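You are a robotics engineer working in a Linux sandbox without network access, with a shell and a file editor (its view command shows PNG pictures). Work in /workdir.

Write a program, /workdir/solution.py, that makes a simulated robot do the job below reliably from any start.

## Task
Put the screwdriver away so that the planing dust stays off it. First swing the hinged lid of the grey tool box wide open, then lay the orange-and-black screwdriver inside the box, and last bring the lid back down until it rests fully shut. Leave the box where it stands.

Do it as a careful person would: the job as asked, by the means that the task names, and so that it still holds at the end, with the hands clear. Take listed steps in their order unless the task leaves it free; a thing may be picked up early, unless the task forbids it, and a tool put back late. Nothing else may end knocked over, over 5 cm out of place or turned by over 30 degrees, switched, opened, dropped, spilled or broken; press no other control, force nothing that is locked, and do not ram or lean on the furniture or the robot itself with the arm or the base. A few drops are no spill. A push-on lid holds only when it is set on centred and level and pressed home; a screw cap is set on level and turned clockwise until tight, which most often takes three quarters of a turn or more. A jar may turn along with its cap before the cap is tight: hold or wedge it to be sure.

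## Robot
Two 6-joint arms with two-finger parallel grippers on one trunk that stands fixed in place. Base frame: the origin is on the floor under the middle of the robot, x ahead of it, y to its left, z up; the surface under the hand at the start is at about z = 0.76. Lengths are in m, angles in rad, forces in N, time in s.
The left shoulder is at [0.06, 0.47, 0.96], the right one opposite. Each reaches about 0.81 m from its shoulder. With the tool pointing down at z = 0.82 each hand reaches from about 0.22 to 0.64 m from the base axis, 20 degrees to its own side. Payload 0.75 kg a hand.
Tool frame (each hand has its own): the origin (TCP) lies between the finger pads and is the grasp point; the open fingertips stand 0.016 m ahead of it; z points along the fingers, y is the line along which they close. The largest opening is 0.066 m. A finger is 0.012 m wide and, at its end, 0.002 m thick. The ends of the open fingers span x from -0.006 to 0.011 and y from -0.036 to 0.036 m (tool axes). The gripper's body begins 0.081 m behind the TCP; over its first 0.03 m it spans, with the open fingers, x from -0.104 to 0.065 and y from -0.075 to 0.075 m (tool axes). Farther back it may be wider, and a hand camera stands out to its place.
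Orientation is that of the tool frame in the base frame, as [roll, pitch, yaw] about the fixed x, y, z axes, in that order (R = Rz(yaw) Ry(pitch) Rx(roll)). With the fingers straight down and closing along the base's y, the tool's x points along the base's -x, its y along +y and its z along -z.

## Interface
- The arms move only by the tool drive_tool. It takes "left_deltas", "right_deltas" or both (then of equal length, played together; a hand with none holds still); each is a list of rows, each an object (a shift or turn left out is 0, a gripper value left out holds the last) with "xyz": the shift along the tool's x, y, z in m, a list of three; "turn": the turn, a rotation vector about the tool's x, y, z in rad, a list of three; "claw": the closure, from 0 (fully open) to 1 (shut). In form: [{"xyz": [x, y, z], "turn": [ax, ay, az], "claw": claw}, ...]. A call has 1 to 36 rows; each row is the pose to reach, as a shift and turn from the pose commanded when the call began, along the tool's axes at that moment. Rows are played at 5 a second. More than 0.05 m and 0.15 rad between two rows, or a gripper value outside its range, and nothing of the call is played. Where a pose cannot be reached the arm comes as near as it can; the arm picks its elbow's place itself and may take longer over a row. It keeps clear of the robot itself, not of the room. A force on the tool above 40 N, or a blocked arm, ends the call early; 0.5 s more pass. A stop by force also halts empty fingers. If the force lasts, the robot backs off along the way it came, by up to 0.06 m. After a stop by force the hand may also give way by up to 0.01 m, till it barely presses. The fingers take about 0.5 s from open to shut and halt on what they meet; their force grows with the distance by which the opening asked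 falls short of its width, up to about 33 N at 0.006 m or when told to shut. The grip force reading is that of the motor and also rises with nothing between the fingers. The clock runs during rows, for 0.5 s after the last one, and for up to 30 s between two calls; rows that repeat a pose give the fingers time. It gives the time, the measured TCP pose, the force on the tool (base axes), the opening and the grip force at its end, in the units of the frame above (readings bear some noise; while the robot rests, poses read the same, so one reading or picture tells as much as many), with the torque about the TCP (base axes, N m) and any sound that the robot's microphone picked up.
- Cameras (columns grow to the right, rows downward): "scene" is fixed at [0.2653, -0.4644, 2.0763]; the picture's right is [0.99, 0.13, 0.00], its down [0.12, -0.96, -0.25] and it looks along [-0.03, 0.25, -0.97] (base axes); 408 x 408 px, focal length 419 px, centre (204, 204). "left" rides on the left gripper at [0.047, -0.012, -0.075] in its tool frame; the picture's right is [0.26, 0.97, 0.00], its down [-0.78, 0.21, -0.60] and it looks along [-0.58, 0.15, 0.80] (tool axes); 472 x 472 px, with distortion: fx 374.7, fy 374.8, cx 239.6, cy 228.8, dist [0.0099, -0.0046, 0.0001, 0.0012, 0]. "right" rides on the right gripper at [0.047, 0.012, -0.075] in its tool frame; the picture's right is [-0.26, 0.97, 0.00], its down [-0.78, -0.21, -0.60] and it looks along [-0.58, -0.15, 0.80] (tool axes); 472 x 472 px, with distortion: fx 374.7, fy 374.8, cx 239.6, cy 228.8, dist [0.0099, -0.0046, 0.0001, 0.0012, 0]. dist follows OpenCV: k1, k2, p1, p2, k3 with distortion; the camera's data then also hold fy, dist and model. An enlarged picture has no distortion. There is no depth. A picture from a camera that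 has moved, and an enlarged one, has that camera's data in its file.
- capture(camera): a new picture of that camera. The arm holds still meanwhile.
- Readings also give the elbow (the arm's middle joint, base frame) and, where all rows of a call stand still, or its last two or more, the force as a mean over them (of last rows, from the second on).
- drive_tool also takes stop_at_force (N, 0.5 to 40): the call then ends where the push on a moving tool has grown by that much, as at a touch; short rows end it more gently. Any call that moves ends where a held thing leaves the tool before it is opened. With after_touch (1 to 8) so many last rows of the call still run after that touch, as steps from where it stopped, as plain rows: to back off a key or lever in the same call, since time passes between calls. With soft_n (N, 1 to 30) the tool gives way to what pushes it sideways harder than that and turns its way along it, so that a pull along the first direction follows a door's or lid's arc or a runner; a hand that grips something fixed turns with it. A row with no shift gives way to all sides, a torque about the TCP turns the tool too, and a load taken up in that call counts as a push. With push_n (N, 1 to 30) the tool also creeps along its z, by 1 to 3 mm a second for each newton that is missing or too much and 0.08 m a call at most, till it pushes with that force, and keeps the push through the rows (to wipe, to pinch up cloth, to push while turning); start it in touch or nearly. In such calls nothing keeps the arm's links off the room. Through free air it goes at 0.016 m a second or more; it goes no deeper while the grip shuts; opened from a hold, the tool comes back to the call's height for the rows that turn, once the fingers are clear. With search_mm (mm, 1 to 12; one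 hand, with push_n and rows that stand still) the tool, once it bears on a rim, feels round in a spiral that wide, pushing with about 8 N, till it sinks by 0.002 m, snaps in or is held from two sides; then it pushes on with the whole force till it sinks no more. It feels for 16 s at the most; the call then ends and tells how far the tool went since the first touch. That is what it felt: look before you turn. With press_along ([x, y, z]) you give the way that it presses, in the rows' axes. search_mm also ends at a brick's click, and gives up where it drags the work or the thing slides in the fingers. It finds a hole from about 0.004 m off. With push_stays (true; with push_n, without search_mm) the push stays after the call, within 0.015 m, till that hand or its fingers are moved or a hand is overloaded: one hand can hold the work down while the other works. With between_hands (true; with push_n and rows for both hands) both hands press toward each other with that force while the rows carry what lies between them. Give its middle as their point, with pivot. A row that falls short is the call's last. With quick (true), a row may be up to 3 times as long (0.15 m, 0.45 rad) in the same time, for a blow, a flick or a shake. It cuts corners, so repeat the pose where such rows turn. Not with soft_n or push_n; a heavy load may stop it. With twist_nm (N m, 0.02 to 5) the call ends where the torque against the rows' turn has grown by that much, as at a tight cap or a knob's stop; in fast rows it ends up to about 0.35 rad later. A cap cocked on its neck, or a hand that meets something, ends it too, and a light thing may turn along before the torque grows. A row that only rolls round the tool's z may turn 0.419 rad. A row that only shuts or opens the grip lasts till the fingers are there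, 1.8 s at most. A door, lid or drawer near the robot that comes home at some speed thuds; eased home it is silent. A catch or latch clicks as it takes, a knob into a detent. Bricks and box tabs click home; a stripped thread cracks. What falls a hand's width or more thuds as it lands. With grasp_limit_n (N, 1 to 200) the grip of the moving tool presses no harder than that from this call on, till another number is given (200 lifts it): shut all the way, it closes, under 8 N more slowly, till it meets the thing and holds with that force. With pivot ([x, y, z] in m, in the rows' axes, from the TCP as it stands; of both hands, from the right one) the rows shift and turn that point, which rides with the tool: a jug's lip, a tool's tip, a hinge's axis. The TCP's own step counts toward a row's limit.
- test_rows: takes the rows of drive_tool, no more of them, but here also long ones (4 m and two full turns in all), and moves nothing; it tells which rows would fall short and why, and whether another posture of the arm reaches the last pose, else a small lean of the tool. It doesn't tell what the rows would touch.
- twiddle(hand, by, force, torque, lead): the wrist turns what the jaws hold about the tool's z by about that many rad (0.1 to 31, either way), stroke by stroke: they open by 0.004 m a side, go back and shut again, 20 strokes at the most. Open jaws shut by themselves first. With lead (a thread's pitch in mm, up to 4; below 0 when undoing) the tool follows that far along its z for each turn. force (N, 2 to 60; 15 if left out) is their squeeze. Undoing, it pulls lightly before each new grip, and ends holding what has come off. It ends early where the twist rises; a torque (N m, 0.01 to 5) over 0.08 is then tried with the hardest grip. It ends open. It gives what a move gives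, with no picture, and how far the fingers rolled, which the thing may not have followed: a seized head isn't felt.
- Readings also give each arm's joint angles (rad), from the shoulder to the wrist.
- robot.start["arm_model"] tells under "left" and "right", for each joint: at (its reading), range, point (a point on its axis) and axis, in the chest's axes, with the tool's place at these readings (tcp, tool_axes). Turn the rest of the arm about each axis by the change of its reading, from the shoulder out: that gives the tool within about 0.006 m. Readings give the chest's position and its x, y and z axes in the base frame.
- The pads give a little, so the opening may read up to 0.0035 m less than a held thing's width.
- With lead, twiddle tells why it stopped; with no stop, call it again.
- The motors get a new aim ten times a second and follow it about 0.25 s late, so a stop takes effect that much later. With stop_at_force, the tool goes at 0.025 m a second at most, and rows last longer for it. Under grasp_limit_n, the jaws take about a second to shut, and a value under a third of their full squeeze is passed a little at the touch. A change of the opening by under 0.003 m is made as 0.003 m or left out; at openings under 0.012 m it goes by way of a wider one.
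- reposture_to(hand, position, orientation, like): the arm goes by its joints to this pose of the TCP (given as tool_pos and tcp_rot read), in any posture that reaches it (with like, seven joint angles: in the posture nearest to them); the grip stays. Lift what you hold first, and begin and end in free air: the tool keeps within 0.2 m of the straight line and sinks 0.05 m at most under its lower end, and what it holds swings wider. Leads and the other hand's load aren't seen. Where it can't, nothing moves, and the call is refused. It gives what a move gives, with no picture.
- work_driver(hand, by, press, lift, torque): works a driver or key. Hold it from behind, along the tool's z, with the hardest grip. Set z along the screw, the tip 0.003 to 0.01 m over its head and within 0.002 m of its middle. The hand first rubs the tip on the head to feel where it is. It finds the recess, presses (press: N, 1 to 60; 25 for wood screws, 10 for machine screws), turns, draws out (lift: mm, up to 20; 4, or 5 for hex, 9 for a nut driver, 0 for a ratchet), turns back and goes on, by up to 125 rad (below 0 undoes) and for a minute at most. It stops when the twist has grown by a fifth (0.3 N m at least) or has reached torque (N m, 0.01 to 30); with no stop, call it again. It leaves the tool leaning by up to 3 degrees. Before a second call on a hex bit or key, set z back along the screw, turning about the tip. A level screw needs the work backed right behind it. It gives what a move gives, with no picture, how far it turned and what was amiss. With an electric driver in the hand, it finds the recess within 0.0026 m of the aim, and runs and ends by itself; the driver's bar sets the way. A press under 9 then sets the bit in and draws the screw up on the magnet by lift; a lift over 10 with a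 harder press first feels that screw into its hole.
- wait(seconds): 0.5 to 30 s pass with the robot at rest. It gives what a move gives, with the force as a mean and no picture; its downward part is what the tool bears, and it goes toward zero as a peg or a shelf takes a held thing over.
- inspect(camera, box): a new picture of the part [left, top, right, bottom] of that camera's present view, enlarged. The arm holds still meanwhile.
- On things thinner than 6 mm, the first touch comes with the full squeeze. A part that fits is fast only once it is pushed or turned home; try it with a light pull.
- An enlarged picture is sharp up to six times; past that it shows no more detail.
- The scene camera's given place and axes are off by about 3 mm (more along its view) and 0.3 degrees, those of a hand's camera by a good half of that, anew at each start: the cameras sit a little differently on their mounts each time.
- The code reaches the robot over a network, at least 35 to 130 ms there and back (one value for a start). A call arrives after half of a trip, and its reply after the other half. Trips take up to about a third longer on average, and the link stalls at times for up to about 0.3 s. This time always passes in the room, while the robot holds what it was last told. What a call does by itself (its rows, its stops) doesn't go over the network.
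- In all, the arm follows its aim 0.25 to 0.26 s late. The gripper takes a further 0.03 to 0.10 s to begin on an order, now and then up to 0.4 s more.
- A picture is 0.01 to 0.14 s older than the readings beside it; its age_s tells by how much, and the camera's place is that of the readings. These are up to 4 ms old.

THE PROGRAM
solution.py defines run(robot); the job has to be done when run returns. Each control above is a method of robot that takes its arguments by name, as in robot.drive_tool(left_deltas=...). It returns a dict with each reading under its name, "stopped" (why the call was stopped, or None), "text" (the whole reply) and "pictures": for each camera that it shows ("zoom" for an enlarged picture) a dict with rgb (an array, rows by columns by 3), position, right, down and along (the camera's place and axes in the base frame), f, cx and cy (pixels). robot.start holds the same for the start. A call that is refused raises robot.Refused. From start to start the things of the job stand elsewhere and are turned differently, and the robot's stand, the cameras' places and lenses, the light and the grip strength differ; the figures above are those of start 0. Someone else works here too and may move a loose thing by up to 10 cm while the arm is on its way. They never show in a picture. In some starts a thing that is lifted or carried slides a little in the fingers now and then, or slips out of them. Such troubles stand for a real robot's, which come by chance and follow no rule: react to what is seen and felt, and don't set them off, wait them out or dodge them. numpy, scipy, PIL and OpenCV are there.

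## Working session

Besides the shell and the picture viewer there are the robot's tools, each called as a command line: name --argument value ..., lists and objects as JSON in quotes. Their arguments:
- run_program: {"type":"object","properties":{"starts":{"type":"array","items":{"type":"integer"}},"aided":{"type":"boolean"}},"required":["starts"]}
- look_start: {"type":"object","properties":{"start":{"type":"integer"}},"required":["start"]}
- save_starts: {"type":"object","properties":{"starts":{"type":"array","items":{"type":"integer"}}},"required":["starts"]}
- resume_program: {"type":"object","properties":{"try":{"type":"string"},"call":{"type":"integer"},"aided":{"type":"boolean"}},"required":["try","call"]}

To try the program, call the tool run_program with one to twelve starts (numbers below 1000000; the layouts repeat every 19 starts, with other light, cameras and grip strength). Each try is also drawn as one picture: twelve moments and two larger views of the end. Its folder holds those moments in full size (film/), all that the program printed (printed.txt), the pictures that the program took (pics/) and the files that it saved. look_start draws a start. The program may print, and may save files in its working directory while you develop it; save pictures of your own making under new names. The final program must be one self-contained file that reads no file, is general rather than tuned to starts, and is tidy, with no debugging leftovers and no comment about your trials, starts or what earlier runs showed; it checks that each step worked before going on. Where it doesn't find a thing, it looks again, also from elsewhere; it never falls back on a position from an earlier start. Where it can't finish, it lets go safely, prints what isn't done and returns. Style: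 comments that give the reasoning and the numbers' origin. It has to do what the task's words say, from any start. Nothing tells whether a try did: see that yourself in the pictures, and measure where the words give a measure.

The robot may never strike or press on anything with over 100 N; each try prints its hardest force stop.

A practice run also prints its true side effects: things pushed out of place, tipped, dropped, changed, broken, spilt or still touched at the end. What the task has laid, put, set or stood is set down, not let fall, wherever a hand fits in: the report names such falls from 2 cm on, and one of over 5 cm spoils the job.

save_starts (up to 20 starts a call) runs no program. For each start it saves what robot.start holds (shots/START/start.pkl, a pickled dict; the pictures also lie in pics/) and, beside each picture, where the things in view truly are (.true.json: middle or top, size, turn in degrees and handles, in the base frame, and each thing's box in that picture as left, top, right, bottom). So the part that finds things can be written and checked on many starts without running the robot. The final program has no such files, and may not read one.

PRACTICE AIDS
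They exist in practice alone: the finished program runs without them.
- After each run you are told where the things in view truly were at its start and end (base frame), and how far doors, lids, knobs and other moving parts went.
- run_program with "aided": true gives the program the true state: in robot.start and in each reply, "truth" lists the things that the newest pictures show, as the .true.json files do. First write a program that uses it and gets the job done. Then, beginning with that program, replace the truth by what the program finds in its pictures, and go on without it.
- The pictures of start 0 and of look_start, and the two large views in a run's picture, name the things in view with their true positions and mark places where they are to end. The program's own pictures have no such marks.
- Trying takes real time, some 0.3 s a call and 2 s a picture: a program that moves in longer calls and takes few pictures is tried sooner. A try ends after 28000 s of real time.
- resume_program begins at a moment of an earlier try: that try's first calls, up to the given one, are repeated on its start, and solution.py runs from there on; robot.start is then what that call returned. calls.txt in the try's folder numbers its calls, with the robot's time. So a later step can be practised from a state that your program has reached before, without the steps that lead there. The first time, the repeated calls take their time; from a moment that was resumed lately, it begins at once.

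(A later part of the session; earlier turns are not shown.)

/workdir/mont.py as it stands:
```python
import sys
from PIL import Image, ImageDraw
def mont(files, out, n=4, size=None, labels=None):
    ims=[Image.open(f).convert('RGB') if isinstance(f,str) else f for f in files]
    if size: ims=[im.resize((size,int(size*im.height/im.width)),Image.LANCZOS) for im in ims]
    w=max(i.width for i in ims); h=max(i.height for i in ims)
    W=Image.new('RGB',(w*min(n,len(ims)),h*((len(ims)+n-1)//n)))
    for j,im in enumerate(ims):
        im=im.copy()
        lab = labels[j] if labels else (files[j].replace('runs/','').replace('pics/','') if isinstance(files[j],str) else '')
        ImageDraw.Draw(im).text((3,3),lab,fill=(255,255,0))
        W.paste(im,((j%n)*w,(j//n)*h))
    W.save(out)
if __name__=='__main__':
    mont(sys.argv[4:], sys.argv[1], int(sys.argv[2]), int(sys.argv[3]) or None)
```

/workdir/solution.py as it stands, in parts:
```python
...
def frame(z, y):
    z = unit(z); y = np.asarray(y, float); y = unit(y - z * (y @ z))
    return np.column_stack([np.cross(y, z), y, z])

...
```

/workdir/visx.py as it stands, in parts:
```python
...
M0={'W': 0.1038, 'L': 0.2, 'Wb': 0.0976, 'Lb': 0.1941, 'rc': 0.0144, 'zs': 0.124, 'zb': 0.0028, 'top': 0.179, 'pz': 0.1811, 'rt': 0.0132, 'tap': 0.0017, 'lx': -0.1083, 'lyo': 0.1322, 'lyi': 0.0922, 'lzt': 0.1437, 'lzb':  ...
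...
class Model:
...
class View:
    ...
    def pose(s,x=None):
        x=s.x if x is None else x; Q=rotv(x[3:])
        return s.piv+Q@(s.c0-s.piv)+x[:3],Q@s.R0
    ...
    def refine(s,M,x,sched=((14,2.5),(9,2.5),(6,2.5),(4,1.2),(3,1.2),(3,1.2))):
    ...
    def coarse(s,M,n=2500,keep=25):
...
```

View /workdir/view/a.png

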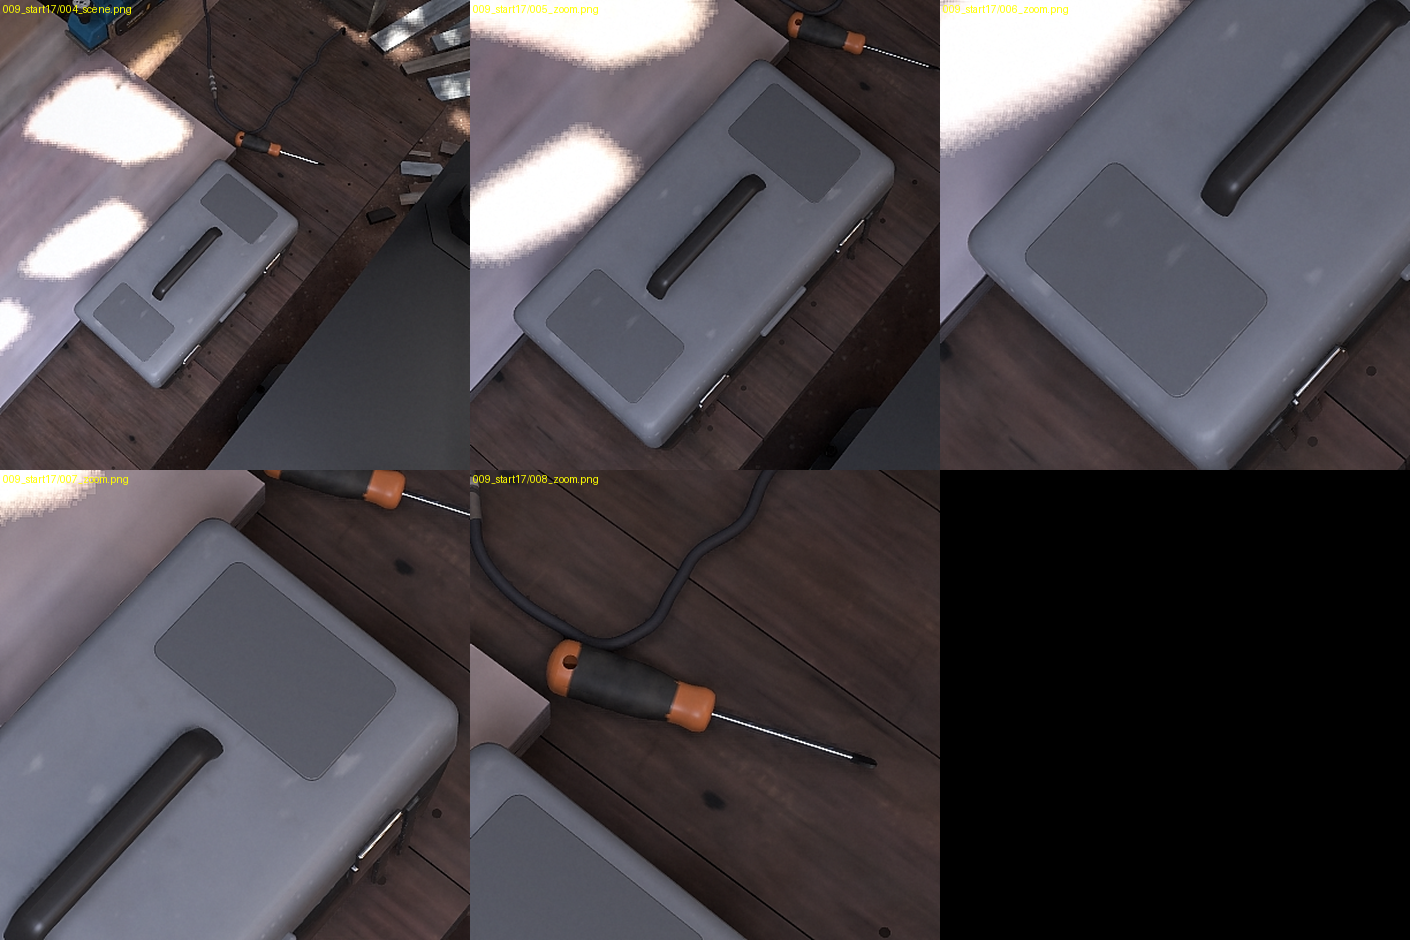

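```bash
mkdir -p /workdir/src && cd /workdir && cat > src/a_head.py <<'E'
"""Put the screwdriver away: open the tool box, lay the screwdriver in it, shut the lid."""
import warnings

import cv2
import numpy as np
from scipy import ndimage
from scipy.spatial.transform import Rotation

UP = np.array([0.0, 0.0, 1.0])
TABLE_Z = 0.76


class Unfinished(Exception):
    """A step could not be done; the message says which."""


# ---------------------------------------------------------------- geometry

def vec(*parts):
    return np.array(parts, float)


def unit(v):
    return v / np.linalg.norm(v, axis=-1, keepdims=True)


def turn(rotvec):
    return Rotation.from_rotvec(rotvec).as_matrix()


def rotvec(matrix):
    return Rotation.from_matrix(matrix).as_rotvec()


def about_y(degrees):
    return turn([0, np.radians(degrees), 0])


def about_z(degrees):
    return turn([0, 0, np.radians(degrees)])


def side_on(yaw, pitch):
    """Tool axes with the fingers pointing at `yaw`, `pitch` degrees under the level, and one jaw
    above the other. The camera is then on the fingers' left."""
    return about_z(yaw) @ about_y(pitch) @ np.array([[0, 0, 1.0], [1, 0, 0], [0, 1, 0]])


def top_down(yaw):
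    """Tool axes with the fingers straight down and the camera looking toward `yaw` degrees."""
    return about_z(yaw) @ np.diag([-1.0, 1.0, -1.0])

E
cat > src/b_arm.py <<'E'

# ---------------------------------------------------------------- arms

TIP = 0.016        # fingertips ahead of the TCP
JAW = 0.033        # each open jaw beside the tool's axis
OPEN, SHUT = 0.0, 1.0


class Kinematics:
    """One arm from robot.start["arm_model"]; the third of its seven joints is a stand-in."""
    JOINTS = [0, 1, 3, 4, 5, 6]

    def __init__(self, model, chest):
        self.home = np.array(model["at"])[self.JOINTS]
        self.low, self.high = np.array(model["range"])[self.JOINTS].T
        self.points = np.array(model["point"])[self.JOINTS] + chest
        self.axes = unit(np.array(model["axis"])[self.JOINTS])
        self.tcp = np.array(model["tcp"]) + chest
        self.tool = Rotation.from_matrix(np.array(model["tool_axes"]).T).as_matrix()

    def forward(self, angles):
        """TCP, tool axes and the 6 x 6 Jacobian at these joint angles."""
        rot, shift, points, axes = np.eye(3), np.zeros(3), [], []
        for point, axis, angle in zip(self.points, self.axes, angles - self.home):
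            points.append(rot @ point + shift)
            axes.append(rot @ axis)
            step = turn(axis * angle)
            shift, rot = shift + rot @ (point - step @ point), rot @ step
        tcp = rot @ self.tcp + shift
        return tcp, rot @ self.tool, np.c_[np.cross(axes, tcp - np.array(points)), axes].T

    def inverse(self, pos, rot, seed):
        """The joint angles next to `seed` that come nearest to the pose, and the miss in m."""
        angles, weight = np.array(seed, float), vec(1, 1, 1, 0.3, 0.3, 0.3)
        for _ in range(80):
            tcp, axes, jacobian = self.forward(angles)
            miss = np.r_[pos - tcp, rotvec(rot @ axes.T)] * weight
            if np.linalg.norm(miss) < 1e-4:
                break
            jacobian = jacobian * weight[:, None]
            step = jacobian.T @ np.linalg.solve(jacobian @ jacobian.T + 1e-4 * np.eye(6), miss)
            angles = np.clip(angles + step / max(1, np.abs(step).max() / 0.4), self.low, self.high)
        return angles, np.linalg.norm(miss)


class Rig:
    """The robot with its latest readings, its two hands and the place of the box."""

    def __init__(self, robot):
        self.robot = robot
        self.readings = dict(robot.start)
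        self.left, self.right = Hand(self, "left"), Hand(self, "right")
        self.box_pos = self.box_rot = None

    def call(self, control, **arguments):
        reply = getattr(self.robot, control)(**arguments)
        self.readings.update(reply)
        return reply

    def drive(self, goals, step=0.03, claw=None, hold=0, **options):
        """Take the commanded pose of each hand in `goals` straight to its (pos, rot), at most
        `step` m and 0.12 rad a row. True if all rows were played."""
        begin = {hand: (hand.aim_pos, hand.aim_rot) for hand in goals}
        moves = {hand: (pos - hand.aim_pos, rotvec(hand.aim_rot.T @ rot))
                 for hand, (pos, rot) in goals.items()}
        count = max(int(max(np.linalg.norm(shift) / step, np.linalg.norm(spin) / 0.12)) + 1
                    for shift, spin in moves.values())
        shares = np.minimum(np.arange(1, count + hold + 1) / count, 1)
        for first in range(0, len(shares), 36):
            deltas = {}
            for hand, (shift, spin) in moves.items():
                rows = deltas[hand.side + "_deltas"] = []
                for share in shares[first:first + 36]:
                    pos, rot = begin[hand][0] + shift * share, begin[hand][1] @ turn(spin * share)
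                    rows.append({"xyz": (hand.aim_rot.T @ (pos - hand.aim_pos)).tolist(),
                                 "turn": rotvec(hand.aim_rot.T @ rot).tolist()})
                    if claw is not None:
                        rows[-1]["claw"] = float(claw)
                hand.aim_pos, hand.aim_rot = pos, rot
            reply = self.call("drive_tool", **deltas, **options)
            if reply["stopped"] or "out of reach" in reply["text"]:
                # The robot then takes the measured pose for the commanded one.
                for hand in goals:
                    hand.aim_pos, hand.aim_rot = hand.read_pos, hand.read_rot
                return False
        return True


class Hand:
    """One hand. Three poses differ on these soft arms: the commanded one (aim), the one that the
    motors read, and the true one. The last is the reading plus an error that the hand's camera
    measures, and that holds for a few centimetres around the place where it was measured."""

    def __init__(self, rig, side):
        self.rig, self.side = rig, side
        start = rig.robot.start
        self.kinematics = Kinematics(start["arm_model"][side], np.array(start["chest position"]))
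        self.aim_pos, self.aim_rot = self.read_pos, self.read_rot
        self.forget()

    def forget(self):
        self.error_pos, self.error_rot = np.zeros(3), np.eye(3)

    def reading(self, name):
        return self.rig.readings[f"{self.side}_{name}"]

    @property
    def read_pos(self):
        return np.array(self.reading("tool_pos"))

    @property
    def read_rot(self):
        return Rotation.from_euler("xyz", self.reading("tcp_rot")).as_matrix()

    @property
    def gap(self):
        return self.reading("finger_gap")

    @property
    def angles(self):
        return np.array(self.reading("joint angles"))[Kinematics.JOINTS]

    @property
    def pos(self):
        """The true TCP in the box frame."""
        return self.rig.box_rot.T @ (self.read_pos + self.error_pos - self.rig.box_pos)

    @property
    def rot(self):
        """The true tool axes in the box frame."""
        return self.rig.box_rot.T @ self.error_rot @ self.read_rot

    def as_read(self, pos, rot):
        """What the motors read when the hand is truly at this pose of the box frame."""
        rig = self.rig
        return rig.box_pos + rig.box_rot @ pos - self.error_pos, self.error_rot.T @ rig.box_rot @ rot

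    def aim_for(self, pos, rot):
        """The command for a pose of the box frame, given that the arm trails as much as now."""
        pos, rot = self.as_read(pos, rot)
        return self.aim_pos + pos - self.read_pos, rot @ self.read_rot.T @ self.aim_rot

    def aim_by(self, shift):
        return self.aim_pos + self.rig.box_rot @ vec(*shift), self.aim_rot

    def go(self, pos, rot, **options):
        return self.rig.drive({self: self.aim_for(pos, rot)}, **options)

    def shift(self, shift, **options):
        return self.rig.drive({self: self.aim_by(shift)}, **options)

    def reach(self, pos, rot, within=0.004, **options):
        """Go to a pose of the box frame and make up for what joint friction leaves undone."""
        for _ in range(4):
            if not self.go(pos, rot, **options):
                return False
            if np.linalg.norm(self.pos - pos) < within:
                break
        return True

    def grip(self, claw, force=200):
        return self.rig.drive({self: (self.aim_pos, self.aim_rot)}, claw=claw, hold=1,
                              grasp_limit_n=force)

    def swing_to(self, pos, rot):
        """Go by the joints, through free air, to a pose of the base frame: elbow up and wrist
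        unflipped, as at the start."""
        shoulder = self.kinematics.points[1]
        heading = -np.arctan2(*(pos - 0.2 * rot[:, 2] - shoulder)[1::-1])
        fits = [self.kinematics.inverse(pos, rot, [heading, 0.1, 1.6, roll, 1.4, spin])
                for roll in (0, -1.2, 1.2) for spin in (0, -2, 2)]
        angles, _ = min(fits, key=lambda fit: 100 * fit[1] + (fit[0][4] < 0) + 0.1 * abs(fit[0][3]))
        with warnings.catch_warnings():
            warnings.simplefilter("ignore")    # a level tool is the Euler angles' singular case
            euler = Rotation.from_matrix(rot).as_euler("xyz")
        reply = self.rig.call("reposture_to", hand=self.side, position=pos.tolist(),
                              orientation=euler.tolist(), like=np.insert(angles, 2, 0).tolist())
        self.aim_pos, self.aim_rot = (self.read_pos, self.read_rot) if reply["stopped"] else (pos, rot)
        return not reply["stopped"]

    def park(self):
        """Out to the hand's own side, where the arm hides nothing from the scene camera."""
        heading = 69 if self.side == "left" else -69
        shoulder = self.kinematics.points[1]
        self.swing_to(shoulder + about_z(heading) @ vec(0.24, 0, 0.2), top_down(heading))

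E
cat > src/z_dev.py <<'E'

import pickle
np.set_printoptions(precision=4, suppress=True, linewidth=220)
LOG = []
_call = Rig.call
def _logged(self, control, **kw):
    r = _call(self, control, **kw)
    LOG.append((control, kw, r, dict(box=(self.box_pos, self.box_rot), **{h.side: (h.error_pos, h.error_rot, h.aim_pos, h.aim_rot) for h in (self.left, self.right)})))
    if r.get('stopped') or 'out of reach' in r['text']: print('   !!', len(LOG), (r['stopped'] or [l for l in r['text'].split('\n') if 'out of reach' in l][0])[:170])
    for l in r['text'].split('\n'):
        if any(w in l for w in ('sound', 'hear', 'click', 'thud')): print('   ))', len(LOG), l[:120])
    return r
Rig.call = _logged
def thing(rig, name):
    for r in [e[2] for e in reversed(LOG)] + [rig.robot.start]:
        for t in r.get('truth') or []:
            if t['name'] == name: return t
def true_box(rig):
    box = thing(rig, 'tool box'); o = np.array(box['centre']); o[2] = 0.76
    return o, about_z((box['yaw'] + 180) % 180 - 90)
def say(rig, tag, *hands):
    x = thing(rig, 'tool box'); s = ''
    for h in hands: s += ' %s %s lag %s F %s gap %.4f' % (h.side[0], (h.pos * 1000).round(0), ((h.aim_pos - h.read_pos) * 1000).round(0), np.round(h.reading('force')), h.gap)
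    print(len(LOG), tag + s, *(('box', x['centre'][:2], x['yaw'], x['tilt'], 'lid', thing(rig, 'tool box lid')['now']) if x else ()))
def dump(rig):
    pickle.dump([('start', {}, rig.robot.start, {})] + LOG, open('log.pkl', 'wb'))
E
cat > exp18.py <<'E'
ndi = ndimage; rotv = turn
MODEL = Model(M0)
def look(h, coarse=False):
    rig = h.rig; pic = rig.call('capture', camera=h.side)['pictures'][h.side]
    Rb = h.error_rot.T @ rig.box_rot; o = h.read_pos - Rb @ h.pos
    v = View(h.side, pic, o, Rb, h.gap)
    if coarse: v.coarse(MODEL)
    else: v.sig = v.sig / 2; v.x, v.score = v.refine(MODEL, np.zeros(6))
    c, Rc = v.pose(); Rb2 = Rb @ v.R0 @ Rc.T
    p = c + Rb2.T @ (h.read_pos - pic['position'])
    h.error_rot = rig.box_rot @ Rb2.T; h.error_pos = rig.box_pos + rig.box_rot @ p - h.read_pos
    if v.share < .55: print('  look', h.side, (v.x[:3] * 1000).round(1), np.degrees(v.x[3:]).round(1), v.share)
HINGE = vec(0.106, 0, 0.124)
def on_lid(p, deg): return HINGE + about_y(deg) @ (p - HINGE)
def run(robot):
    rig = Rig(robot)
    try: go(rig, rig.left, rig.right)
    finally: dump(rig)
def go(rig, A, B):
    rig.call('capture', camera='scene'); rig.box_pos, rig.box_rot = true_box(rig)
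    S = lambda t, *h: say(rig, t, *(h or (A,)))
    def shots(*cams):
        for c in cams: rig.call('capture', camera=c)
    yaw = np.degrees(rotvec(rig.box_rot)[2])
    RB = side_on(90 - min(yaw, 0) / 2, 8); pB = vec(-0.068, -0.2, 0.108) - RB[:, 2] * TIP
    B.swing_to(*B.as_read(pB + [0, -0.08, 0.2], RB)); B.go(pB + [0, -0.07, 0.03], RB); look(B, True)
    RA = side_on(0, 20); pA = vec(-0.104, 0, 0.1205) - RA @ [0, -JAW, TIP]
    A.swing_to(*A.as_read(pA + [-0.08, 0, 0.15], RA)); A.go(pA + [-0.07, 0, 0.04], RA); look(A, True)
    for d in ([-0.035, 0, 0.025], [-0.015, 0, 0.012]): A.go(pA + d, RA, step=0.01); look(A)
    B.go(pB + [0, -0.025, 0.01], RB, step=0.01); look(B)
    B.go(pB + [0, -0.005, 0], RB, step=0.005, claw=SHUT)
    for k in range(3):
        A.go(pA + [-0.014, 0, 0], RA, step=0.004); look(A)
        if (A.pos - pA)[2] < 0.0015: break
    for k in range(3):
        A.shift([0.002 + (pA - A.pos)[0], 0, 0], step=0.004); look(A)
        if (A.pos - pA)[0] > -0.002: break
    A.grip(SHUT); S('pinched')
    if not 0.054 < A.gap < 0.063: return
    p0, R0 = A.pos, A.rot
    both = lambda a, b: rig.drive({A: A.aim_by(a), B: B.aim_by(b)}, step=0.003)
    both([0, 0, 0.016], [0, 0.022, -0.003])
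    for k in range(1, 11):
        F = A.reading('force')[2]
        ok = both([0, 0, 0.008], [0, 0.0015, -0.003 if k < 3 else -0.001])
        if thing(rig, 'tool box lid')['now'] > 1 or not ok or thing(rig, 'tool box')['tilt'] > 4: break
    S('pop %d %.0f' % (k, F), A, B)
    if thing(rig, 'tool box lid')['now'] < 1: return
    B.reach(pB + [0, -0.03, 0.035], RB, within=0.008)
    for deg in (12, 20, 27): A.go(on_lid(p0, deg), about_y(deg * 0.7) @ R0, step=0.008)
    S('lifted')
    prop = lambda deg: on_lid(vec(-0.06, -0.17, 0.124 - 0.022), deg) - RB[:, 2] * TIP
    B.reach(prop(22) + [0, -0.05, 0], RB); B.go(prop(22), RB, step=0.01); B.reach(prop(25), RB, step=0.005); S('prop', B)
    A.grip(OPEN); A.shift(A.rot @ [0, -0.005, -0.03], step=0.006); A.shift([-0.04, 0, 0]); S('A off')
    for deg in (32, 39, 46): B.go(prop(deg), RB, step=0.008)
    S('B up', B)
    def skirt(deg, out=0.0):
        R = side_on(0, max(deg - 90, -15))
        return on_lid(vec(-0.103, 0.063, 0.136), deg) - R[:, 2] * (0.004 + out), R
    A.reach(*skirt(46, 0.09)); shots('left', 'scene'); A.reach(*skirt(46, 0.045)); shots('left')
    A.go(*skirt(46), step=0.01); shots('left'); S('in'); A.grip(SHUT, 8); S('pinch')
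    B.shift([0, -0.06, -0.01], step=0.01); S('B off')
    for deg in range(54, 103, 8):
        A.go(*skirt(deg), step=0.01)
        if deg % 16 == 6: S('up %d' % deg)
    A.grip(OPEN); S('open'); A.go(*skirt(105, 0.1), step=0.015); S('out'); shots('left')
    B.shift([0, -0.05, 0.1]); B.park(); A.shift([-0.05, 0.1, 0.05]); A.park()
    shots('scene')
    pic = rig.readings['pictures']['scene']; d = rig.box_pos + [0.04, 0, 0.15] - pic['position']
    u, v = [c + pic['f'] * (d @ pic[a]) / (d @ pic['along']) for c, a in ((pic['cx'], 'right'), (pic['cy'], 'down'))]
    w = pic['f'] * 0.32 / (d @ pic['along']); rig.call('inspect', camera='scene', box=[int(max(0, u - w)), int(max(0, v - w)), int(min(408, u + w)), int(min(408, v + w))])
    B.forget(); RD = top_down(90)
    B.swing_to(*B.as_read(vec(0, -0.3, 0.33), RD)); shots('right'); B.go(vec(0, -0.2, 0.26), RD); shots('right'); B.go(vec(0, -0.11, 0.22), RD); shots('right')
    B.grip(0.5); shots('right'); B.go(vec(0, -0.11, 0.15), RD); shots('right'); B.go(vec(0, -0.3, 0.33), RD, claw=OPEN); B.park()
    p, R = skirt(105, 0.16); A.swing_to(*A.as_read(p + [0, 0.05, 0.03], R))
    A.reach(*skirt(105, 0.09)); shots('left'); A.reach(*skirt(105, 0.045)); shots('left')
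    A.go(*skirt(105), step=0.01); shots('left'); S('in'); A.grip(SHUT, 8); S('pinch')
    for deg in range(97, 40, -8):
        A.go(*skirt(deg), step=0.01)
        if deg % 16 == 9: S('down %d' % deg)
    def rest(deg, depth=0.022):
        R = side_on(0, np.interp(deg, [8, 41], [8, -15]))
        return on_lid(vec(-0.103, 0.063, 0.124), deg) + R @ [0, JAW, depth - TIP], R
    A.go(*rest(38), step=0.005, claw=OPEN); S('rest'); shots('left')
    for deg in (30, 22, 14, 8): A.go(*rest(deg), step=0.008); S('down %d' % deg)
    shots('left')
    A.go(*rest(4.5, 0.008), step=0.003); S('draw'); A.go(*rest(3.5, -0.012), step=0.003); S('draw'); A.shift([-0.04, 0, 0.01]); S('clear'); shots('left')
    RP = side_on(0, 45); pP = vec(-0.082, 0.03, 0.179) - RP[:, 2] * TIP
    A.reach(pP + [-0.04, 0, 0.05], RP, within=0.01, claw=SHUT); A.go(pP + [0, 0, 0.015], RP); S('above')
    for k in range(8):
        ok = A.shift([0, 0, -0.01], step=0.005); S('press')
        if not ok or thing(rig, 'tool box lid')['now'] < 0.3: break
    A.reach(pP + [-0.04, 0, 0.05], RP, within=0.01, claw=OPEN); A.go(pA + [-0.05, 0, 0.02], RA); shots('left'); S('end')
E
cat src/a_head.py src/b_arm.py src/z_dev.py <(echo "rotv = turn") visx.py exp18.py > solution.py
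```

```text
(no output)
```

run_program --starts '[1]' --aided true

```text
start 1: the program ran to its end; ended at 142 s after 115 calls; force stops 0; side effects: tool box was pushed out of place; tool box lid is still touched; picture: runs/029_start1/film.png
truly, at the start (base frame, m): tool box lid middle [0.332, 0.064, 0.927], turned to -0.0 degrees (shut 0.0, open 105.0); cross screwdriver middle [0.373, -0.444, 0.775], turned -98.0 degrees; tool box middle [0.333, 0.064, 0.821], turned -81.0 degrees
truly, at the end (base frame, m): tool box lid middle [0.277, 0.012, 0.927], turned to -0.0 degrees (shut 0.0, open 105.0); cross screwdriver middle [0.373, -0.444, 0.775], turned -98.0 degrees; tool box middle [0.278, 0.012, 0.822], turned -90.0 degrees
truly, parts that move: tool box lid turns from 0 (shut) to 105 (open) degrees: -0 at the start, -0 to 105 on the way, -0 at the end
 [0.344, 0.055] -79.0 0 lid 105.0
58 out l [ 74.  60. 347.] lag [-4.  4. 18.] F [  8. -16.   1.] gap 0.0660 box [0.344, 0.055] -79.0 0 lid 105.0
85 in l [168.  62. 322.] lag [ 3. -1.  8.] F [-10.  12.  -2.] gap 0.0660 box [0.344, 0.055] -79.0 0 lid 105.0
86 pinch l [170.  60. 317.] lag [ 2.  1. 14.] F [-1.  1. -0.] gap 0.0049 box [0.345, 0.055] -79.0 0 lid 104.9
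88 down 89 l [112.  60. 328.] lag [-6.  8. 25.] F [ 10. -18.  -6.] gap 0.0049 box [0.344, 0.058] -78.0 0 lid 89.8
90 down 73 l [ 55.  67. 334.] lag [-6. -3. 16.] F [ 4.  0. -3.] gap 0.0056 box [0.335, 0.064] -76.0 2 lid 80.9
92 down 57 l [ -6.  60. 315.] lag [-1.  1.  0.] F [ 4. -4.  7.] gap 0.0048 box [0.323, 0.058] -74.0 0 lid 64.9
94 down 41 l [-45.  65. 263.] lag [ 3.  3. -2.] F [-4. -3.  9.] gap 0.0138 box [0.351, 0.074] -80.0 0 lid 39.2
95 rest l [-53.  65. 263.] lag [-4. -0. 21.] F [  2.   1. -12.] gap 0.0660 box [0.34, 0.074] -78.0 0 lid 27.8
97 down 30 l [-72.  65. 262.] lag [-5. -2. 21.] F [  4.   0. -13.] gap 0.0660 box [0.321, 0.072] -75.0 0 lid 28.1
98 down 22 l [-82.  65. 244.] lag [-5. -5. 12.] F [ 4. 10. -4.] gap 0.0660 box [0.32, 0.072] -75.0 0 lid 23.7
99 down 14 l [-90.  64. 214.] lag [-3. -5.  4.] F [ 2. 13.  2.] gap 0.0660 box [0.32, 0.072] -75.0 0 lid 15.5
100 down 8 l [-92.  62. 185.] lag [-1. -4.  4.] F [1. 7. 2.] gap 0.0660 box [0.32, 0.072] -75.0 0 lid 7.6
102 draw l [-105.   62.  172.] lag [-2. -3.  6.] F [ 4. 11.  1.] gap 0.0660 box [0.32, 0.072] -75.0 0 lid 3.9
103 draw l [-122.   64.  174.] lag [-5. -5.  6.] F [10. 13.  2.] gap 0.0660 box [0.319, 0.071] -75.0 0 lid 4.1
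104 clear l [-151.   65.  184.] lag [-17.  -8.   6.] F [24. 14.  0.] gap 0.0660 box [0.276, 0.039] -90.0 1 lid 7.0
   !! 106 stopped in row 6 (left hand): the held thing left the tool; the commanded pose is now the measured one
107 above l [-98.  29. 202.] lag [4. 1. 3.] F [ -0. -13.  -1.] gap 0.0282 box [0.276, 0.018] -90.0 0 lid 2.2
108 press l [-95.  29. 197.] lag [ 1.  2. -2.] F [-0. -7.  4.] gap 0.0104 box [0.276, 0.018] -90.0 0 lid 2.2
109 press l [-94.  29. 192.] lag [ 1.  1. -6.] F [-1. -3.  7.] gap 0.0000 box [0.276, 0.018] -90.0 0 lid 2.2
110 press l [-93.  28. 188.] lag [ -1.   2. -13.] F [-1. -3. 12.] gap 0.0000 box [0.276, 0.018] -90.0 0 lid 0.7
   )) 111 heard: click
111 press l [-93.  26. 186.] lag [ -1.   4. -21.] F [-3. -1. 20.] gap 0.0000 box [0.276, 0.018] -90.0 0 lid -0.0
115 end l [-157.   -0.  215.] lag [ -2.  -0. -28.] F [-0. 22. 24.] gap 0.0619 box [0.278, 0.012] -90.0 0 lid -0.0
```

```bash
cd /workdir && cut -c1-200 runs/029_start1/printed.txt | head -16; ls runs/029_start1/pics/*.png | xargs -n1 basename | tr '\n' ' '; python3 mont.py view/a.png 4 390 $(ls runs/029_start1/pics/*.png | tail -18 | head -12); python3 mont.py view/b.png 3 470 $(ls runs/029_start1/pics/*.png | tail -6)
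```

```text
19 pinched l [-109.   -2.  157.] lag [4. 1. 3.] F [-4.  1.  5.] gap 0.0585 box [0.334, 0.064] -81.0 0 lid -0.0
23 pop 3 -17 l [-101.   10.  170.] lag [ -2. -11.  30.] F [ -1.  11. -12.] gap 0.0571 r [ -56. -206.  104.] lag [-10.  11.  -2.] F [ -2. -21.  12.] gap 0.0000 box [0.34, 0.08] -81.0 0 lid 3.7
28 lifted l [-70.  -4. 254.] lag [ 3.  1. 24.] F [-2.  5. -7.] gap 0.0541 box [0.336, 0.063] -77.0 0 lid 29.4
32 prop r [ -54. -184.  179.] lag [4. 0. 6.] F [-9. -4.  2.] gap 0.0000 box [0.336, 0.063] -77.0 0 lid 30.2
35 A off l [-134.   -3.  281.] lag [-0. -1. 11.] F [ 1. 12. -5.] gap 0.0656 box [0.336, 0.064] -77.0 0 lid 26.9
38 B up r [ -25. -186.  228.] lag [ 1.  2. 23.] F [  1.  -1. -12.] gap 0.0000 box [0.337, 0.065] -76.0 0 lid 44.0
47 in l [-35.  62. 282.] lag [ 0.  5. 15.] F [ -0. -12.  -8.] gap 0.0656 box [0.337, 0.067] -76.0 0 lid 44.4
48 pinch l [-34.  62. 286.] lag [-1.  5. 11.] F [ 0. -6.  0.] gap 0.0184 box [0.337, 0.068] -76.0 0 lid 44.6
49 B off l [-33.  62. 286.] lag [-1.  4. 11.] F [ 0. -8. -0.] gap 0.0182 box [0.337, 0.068] -76.0 0 lid 44.7
50 up 54 l [-14.  63. 300.] lag [ 2.  5. 11.] F [-3. -5. -5.] gap 0.0133 box [0.337, 0.068] -76.0 0 lid 51.1
52 up 70 l [ 45.  67. 324.] lag [-2. -2.  7.] F [-5.  7.  1.] gap 0.0043 box [0.338, 0.067] -76.0 0 lid 68.5
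54 up 86 l [100.  63. 329.] lag [-3. -3. 13.] F [-3.  7. -4.] gap 0.0043 box [0.341, 0.06] -77.0 0 lid 82.2
56 up 102 l [151.  59. 323.] lag [ 1.  1. 22.] F [-12.  16. -10.] gap 0.0044 box [0.345, 0.055] -79.0 0 lid 94.2
57 open l [153.  58. 331.] lag [-1.  2. 15.] F [-5.  7. -5.] gap 0.0660 box [0.344, 0.055] -79.0 0 lid 105.0
58 out l [ 74.  60. 347.] lag [-4.  4. 18.] F [  8. -16.   1.] gap 0.0660 box [0.344, 0.055] -79.0 0 lid 105.0
85 in l [168.  62. 322.] lag [ 3. -1.  8.] F [-10.  12.  -2.] gap 0.0660 box [0.344, 0.055] -79.0 0 lid 105.0
000_left.png 000_right.png 000_scene.png 001_scene.png 004_right.png 008_left.png 010_left.png 012_left.png 015_right.png 018_left.png 021_left.png 049_left.png 050_scene.png 053_left.png 055_left.png 070_left.png 077_scene.png 078_zoom.png 080_right.png 082_right.png 085_right.png 087_right.png 089_right.png 097_left.png 099_left.png 101_left.png 115_left.png 120_left.png 125_left.png 137_left.png 
```

View /workdir/view/a.png

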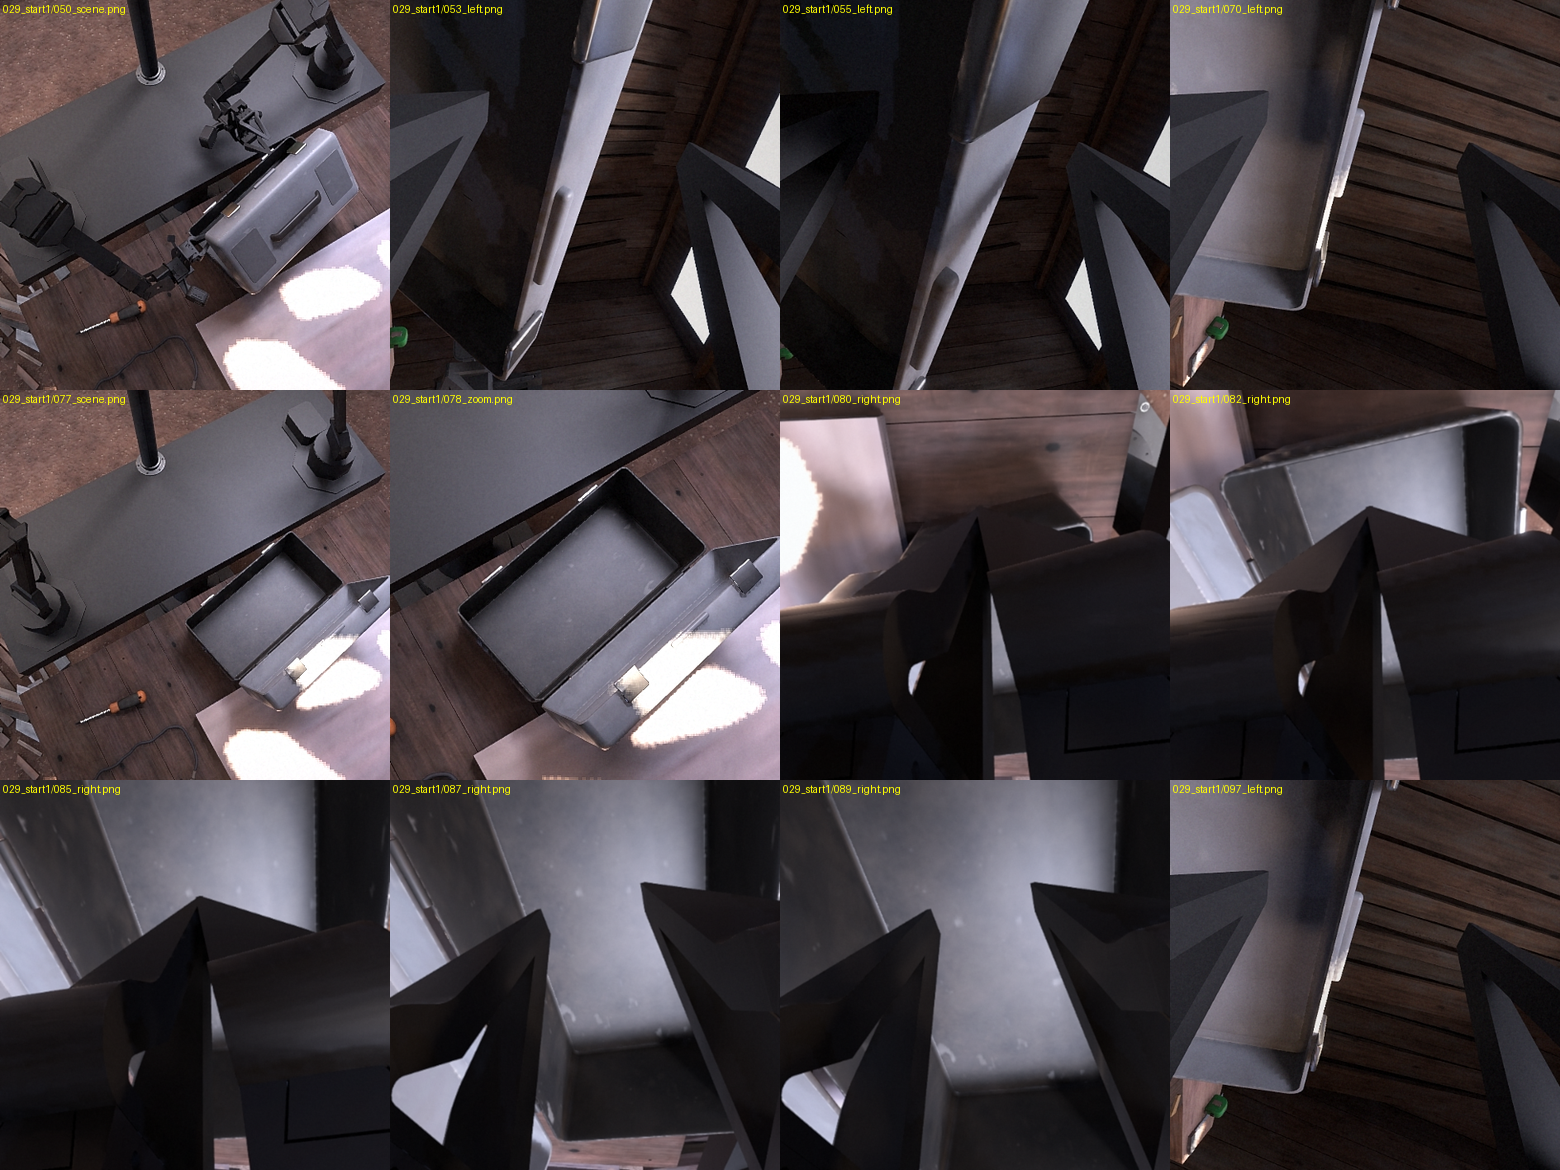

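View /workdir/view/b.png

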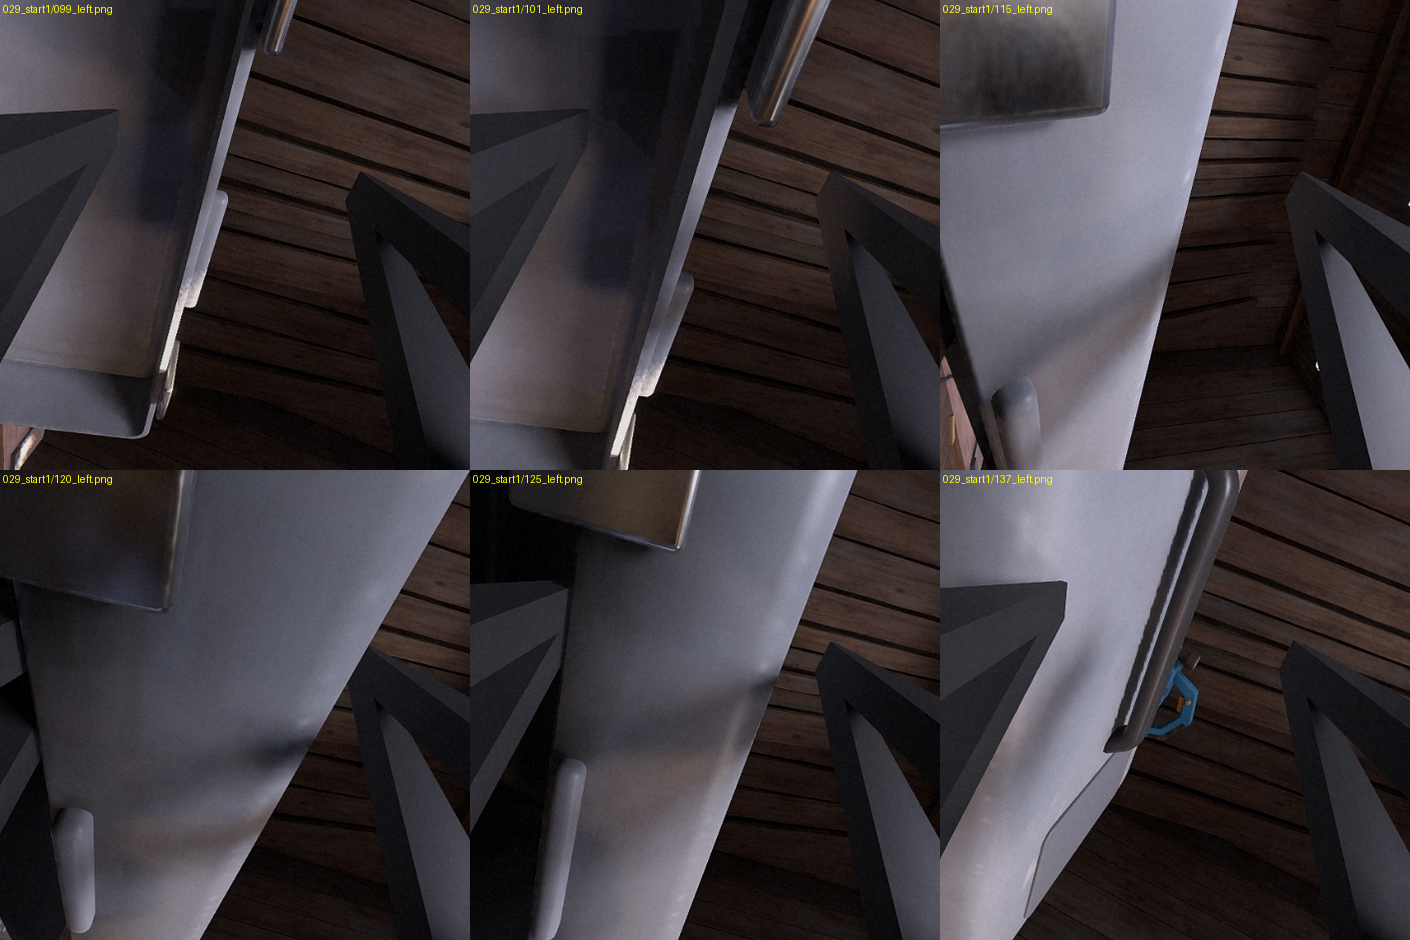

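```bash
cd /workdir
python3 - <<'E'
s=open('exp18.py').read()
i=s.index("    prop = lambda deg")
s=s[:i]+'''    def rod(h, deg, out=0.0):
        if h is B: R = side_on(np.interp(deg, [20, 60], [90 - min(yaw, 0) / 2, 80]), 8); p = vec(-0.06, -0.168, 0.124 - np.interp(deg, [30, 90], [0.02, 0.012]))
        else: R = side_on(-78, 8) @ about_z(180); p = vec(-0.055, 0.165, 0.181 + 0.012)
        return on_lid(p, deg) - R[:, 2] * (TIP + out), R
    def end_view(h):
        s = 1 if h is A else -1
        return vec(-0.085, s * 0.31, 0.18), side_on(-90 * s, 12) @ about_z(180 * (h is A))
    B.reach(*rod(B, 22, 0.05)); B.go(*rod(B, 22), step=0.01); B.reach(*rod(B, 26), step=0.005); S('prop', B)
    A.grip(OPEN); A.shift(A.rot @ [0, -0.005, -0.03], step=0.006); A.shift([-0.04, 0, 0.03]); S('A off')
    A.shift([-0.02, 0.15, 0.06]); A.forget(); p, R = end_view(A); A.swing_to(*A.as_read(p + [0, 0.03, 0.13], R)); A.go(p, R); shots('left', 'scene'); A.say = None
    print(A.angles.round(2))
    A.go(*rod(A, 70, 0.10)); shots('left'); A.reach(*rod(A, 70), claw=SHUT); S('A in')
    for deg in (34, 42, 50, 58): B.go(*rod(B, deg), step=0.01)
    S('B up', B)
    for deg in (66, 74, 82, 90, 98):
        rig.drive({B: B.aim_for(*rod(B, min(deg, 90))), A: A.aim_for(*rod(A, deg + 11))}, step=0.008); S('both %d' % deg, A, B)
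    A.go(*rod(A, 115), step=0.008); S('end'); print(A.angles.round(2), B.angles.round(2))
    rig.drive({B: B.aim_for(*rod(B, 90, 0.1)), A: A.aim_for(*rod(A, 115, 0.1))}); S('out')
    for h in (A, B): h.go(*end_view(h), claw=OPEN)
    shots('left', 'right', 'scene')
    A.go(*rod(A, 115, 0.1), claw=SHUT); B.go(*rod(B, 90, 0.1), claw=SHUT)
    A.reach(*rod(A, 115)); B.reach(*rod(B, 88)); S('in', A, B)
    for deg in (104, 96, 88, 80, 72, 64, 56):
        rig.drive({B: B.aim_for(*rod(B, min(deg - 11, 88))), A: A.aim_for(*rod(A, deg))}, step=0.008); S('both %d' % deg)
    A.go(*rod(A, 62, 0.1)); S('A out')
    for deg in (37, 29, 21, 14): B.go(*rod(B, deg), step=0.008); S('down %d' % deg, B)
    for out, z in ((0.005, 0.140), (0.015, 0.133), (0.025, 0.129), (0.035, 0.128), (0.06, 0.128)):
        B.go(vec(-0.06, -0.168, z) - RB[:, 2] * (TIP + out), RB, step=0.003); S('draw', B)
'''
open('exp19.py','w').write(s)
E
cat src/a_head.py src/b_arm.py src/z_dev.py <(echo "rotv = turn") visx.py exp19.py > solution.py
```

```text
(no output)
```

run_program --starts '[6]' --aided true

```text
start 6: the program ran to its end; ended at 110 s after 81 calls; force stops 0; side effects: none; picture: runs/030_start6/film.png
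truly, at the start (base frame, m): tool box lid middle [0.402, -0.038, 0.927], turned to -0.0 degrees (shut 0.0, open 105.0); cross screwdriver middle [0.331, -0.413, 0.775], turned -62.0 degrees; tool box middle [0.403, -0.038, 0.821], turned -91.0 degrees
truly, at the end (base frame, m): tool box lid middle [0.409, -0.04, 0.931], turned to 2.2 degrees (shut 0.0, open 105.0); cross screwdriver middle [0.331, -0.413, 0.775], turned -62.0 degrees; tool box middle [0.408, -0.04, 0.822], turned -89.0 degrees; taped cord splice middle [0.701, -0.448, 0.767], turned 138.0 degrees
truly, parts that move: tool box lid turns from 0 (shut) to 105 (open) degrees: -0 at the start, -0 to 105 on the way, 2.2 at the end
-24.   6.   0.] gap 0.0000 r [  94. -184.  292.] lag [0. 1. 1.] F [-4. -1.  2.] gap 0.0000 box [0.406, -0.042] -90.0 0 lid 105.0
54 end l [232. 178. 243.] lag [ 1.  1. 11.] F [-26.   6.   1.] gap 0.0000 box [0.406, -0.042] -90.0 0 lid 105.0
[ 0.25  0.88  0.94  1.53  1.12 -0.21] [ 0.13  0.27  1.85  1.61  1.17 -0.54]
55 out l [216. 278. 237.] lag [-2.  0. 31.] F [25. -3. -5.] gap 0.0000 box [0.406, -0.042] -90.0 0 lid 105.0
64 in l [234. 181. 242.] lag [-0. -1.  8.] F [-24.   7.   1.] gap 0.0000 r [  85. -185.  290.] lag [4. 1. 2.] F [-13.  -4.   0.] gap 0.0000 box [0.406, -0.042] -90.0 0 lid 105.0
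65 both 104 l [212. 180. 241.] lag [-4. -1. 34.] F [26. -6. -4.] gap 0.0000 box [0.406, -0.042] -90.0 0 lid 105.0
66 both 96 l [193. 184. 277.] lag [-9. -4. 36.] F [25. -6. -5.] gap 0.0000 box [0.406, -0.042] -90.0 0 lid 98.8
67 both 88 l [166. 180. 294.] lag [-8. -3. 32.] F [24. -4. -3.] gap 0.0000 box [0.406, -0.042] -90.0 0 lid 89.4
68 both 80 l [143. 179. 301.] lag [-9. -2. 28.] F [22. -4. -2.] gap 0.0000 box [0.406, -0.042] -90.0 0 lid 82.0
69 both 72 l [116. 179. 303.] lag [-6. -0. 25.] F [20. -4. -3.] gap 0.0000 box [0.406, -0.042] -90.0 0 lid 73.3
70 both 64 l [ 94. 181. 303.] lag [-6. -1. 23.] F [18. -4. -2.] gap 0.0000 box [0.406, -0.042] -90.0 0 lid 66.6
71 both 56 l [ 69. 179. 301.] lag [-5.  1. 20.] F [18. -4. -3.] gap 0.0000 box [0.406, -0.042] -90.0 0 lid 46.0
72 A out l [ 68. 276. 317.] lag [-5.  2. 18.] F [16. -3. -2.] gap 0.0000 box [0.406, -0.042] -90.0 0 lid 45.8
73 down 37 r [ -39. -183.  212.] lag [ 0. -1. -3.] F [-1.  1.  6.] gap 0.0000 box [0.406, -0.042] -90.0 0 lid 37.5
74 down 29 r [ -49. -184.  188.] lag [-1. -0. -2.] F [ 1. -1.  5.] gap 0.0000 box [0.406, -0.041] -90.0 0 lid 29.1
75 down 21 r [ -56. -184.  166.] lag [-1.  0. -1.] F [-2. -2.  5.] gap 0.0000 box [0.408, -0.04] -89.0 0 lid 21.1
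76 down 14 r [ -60. -184.  146.] lag [-1.  1. -0.] F [ 2. -2.  4.] gap 0.0000 box [0.408, -0.04] -89.0 0 lid 14.2
77 draw r [ -60. -187.  143.] lag [-1. -1. -1.] F [0. 2. 3.] gap 0.0000 box [0.408, -0.04] -89.0 0 lid 12.6
78 draw r [ -60. -199.  137.] lag [-1. -1. -1.] F [2. 2. 3.] gap 0.0000 box [0.408, -0.04] -89.0 0 lid 7.8
79 draw r [ -59. -208.  134.] lag [-1. -1. -0.] F [2. 2. 4.] gap 0.0000 box [0.408, -0.04] -89.0 0 lid 4.7
80 draw r [ -59. -218.  135.] lag [-2. -2.  1.] F [4. 3. 0.] gap 0.0000 box [0.408, -0.04] -89.0 0 lid 2.8
81 draw r [ -60. -245.  134.] lag [-1. -0.  5.] F [  9.   1. -11.] gap 0.0000 box [0.408, -0.04] -89.0 0 lid 2.2
```

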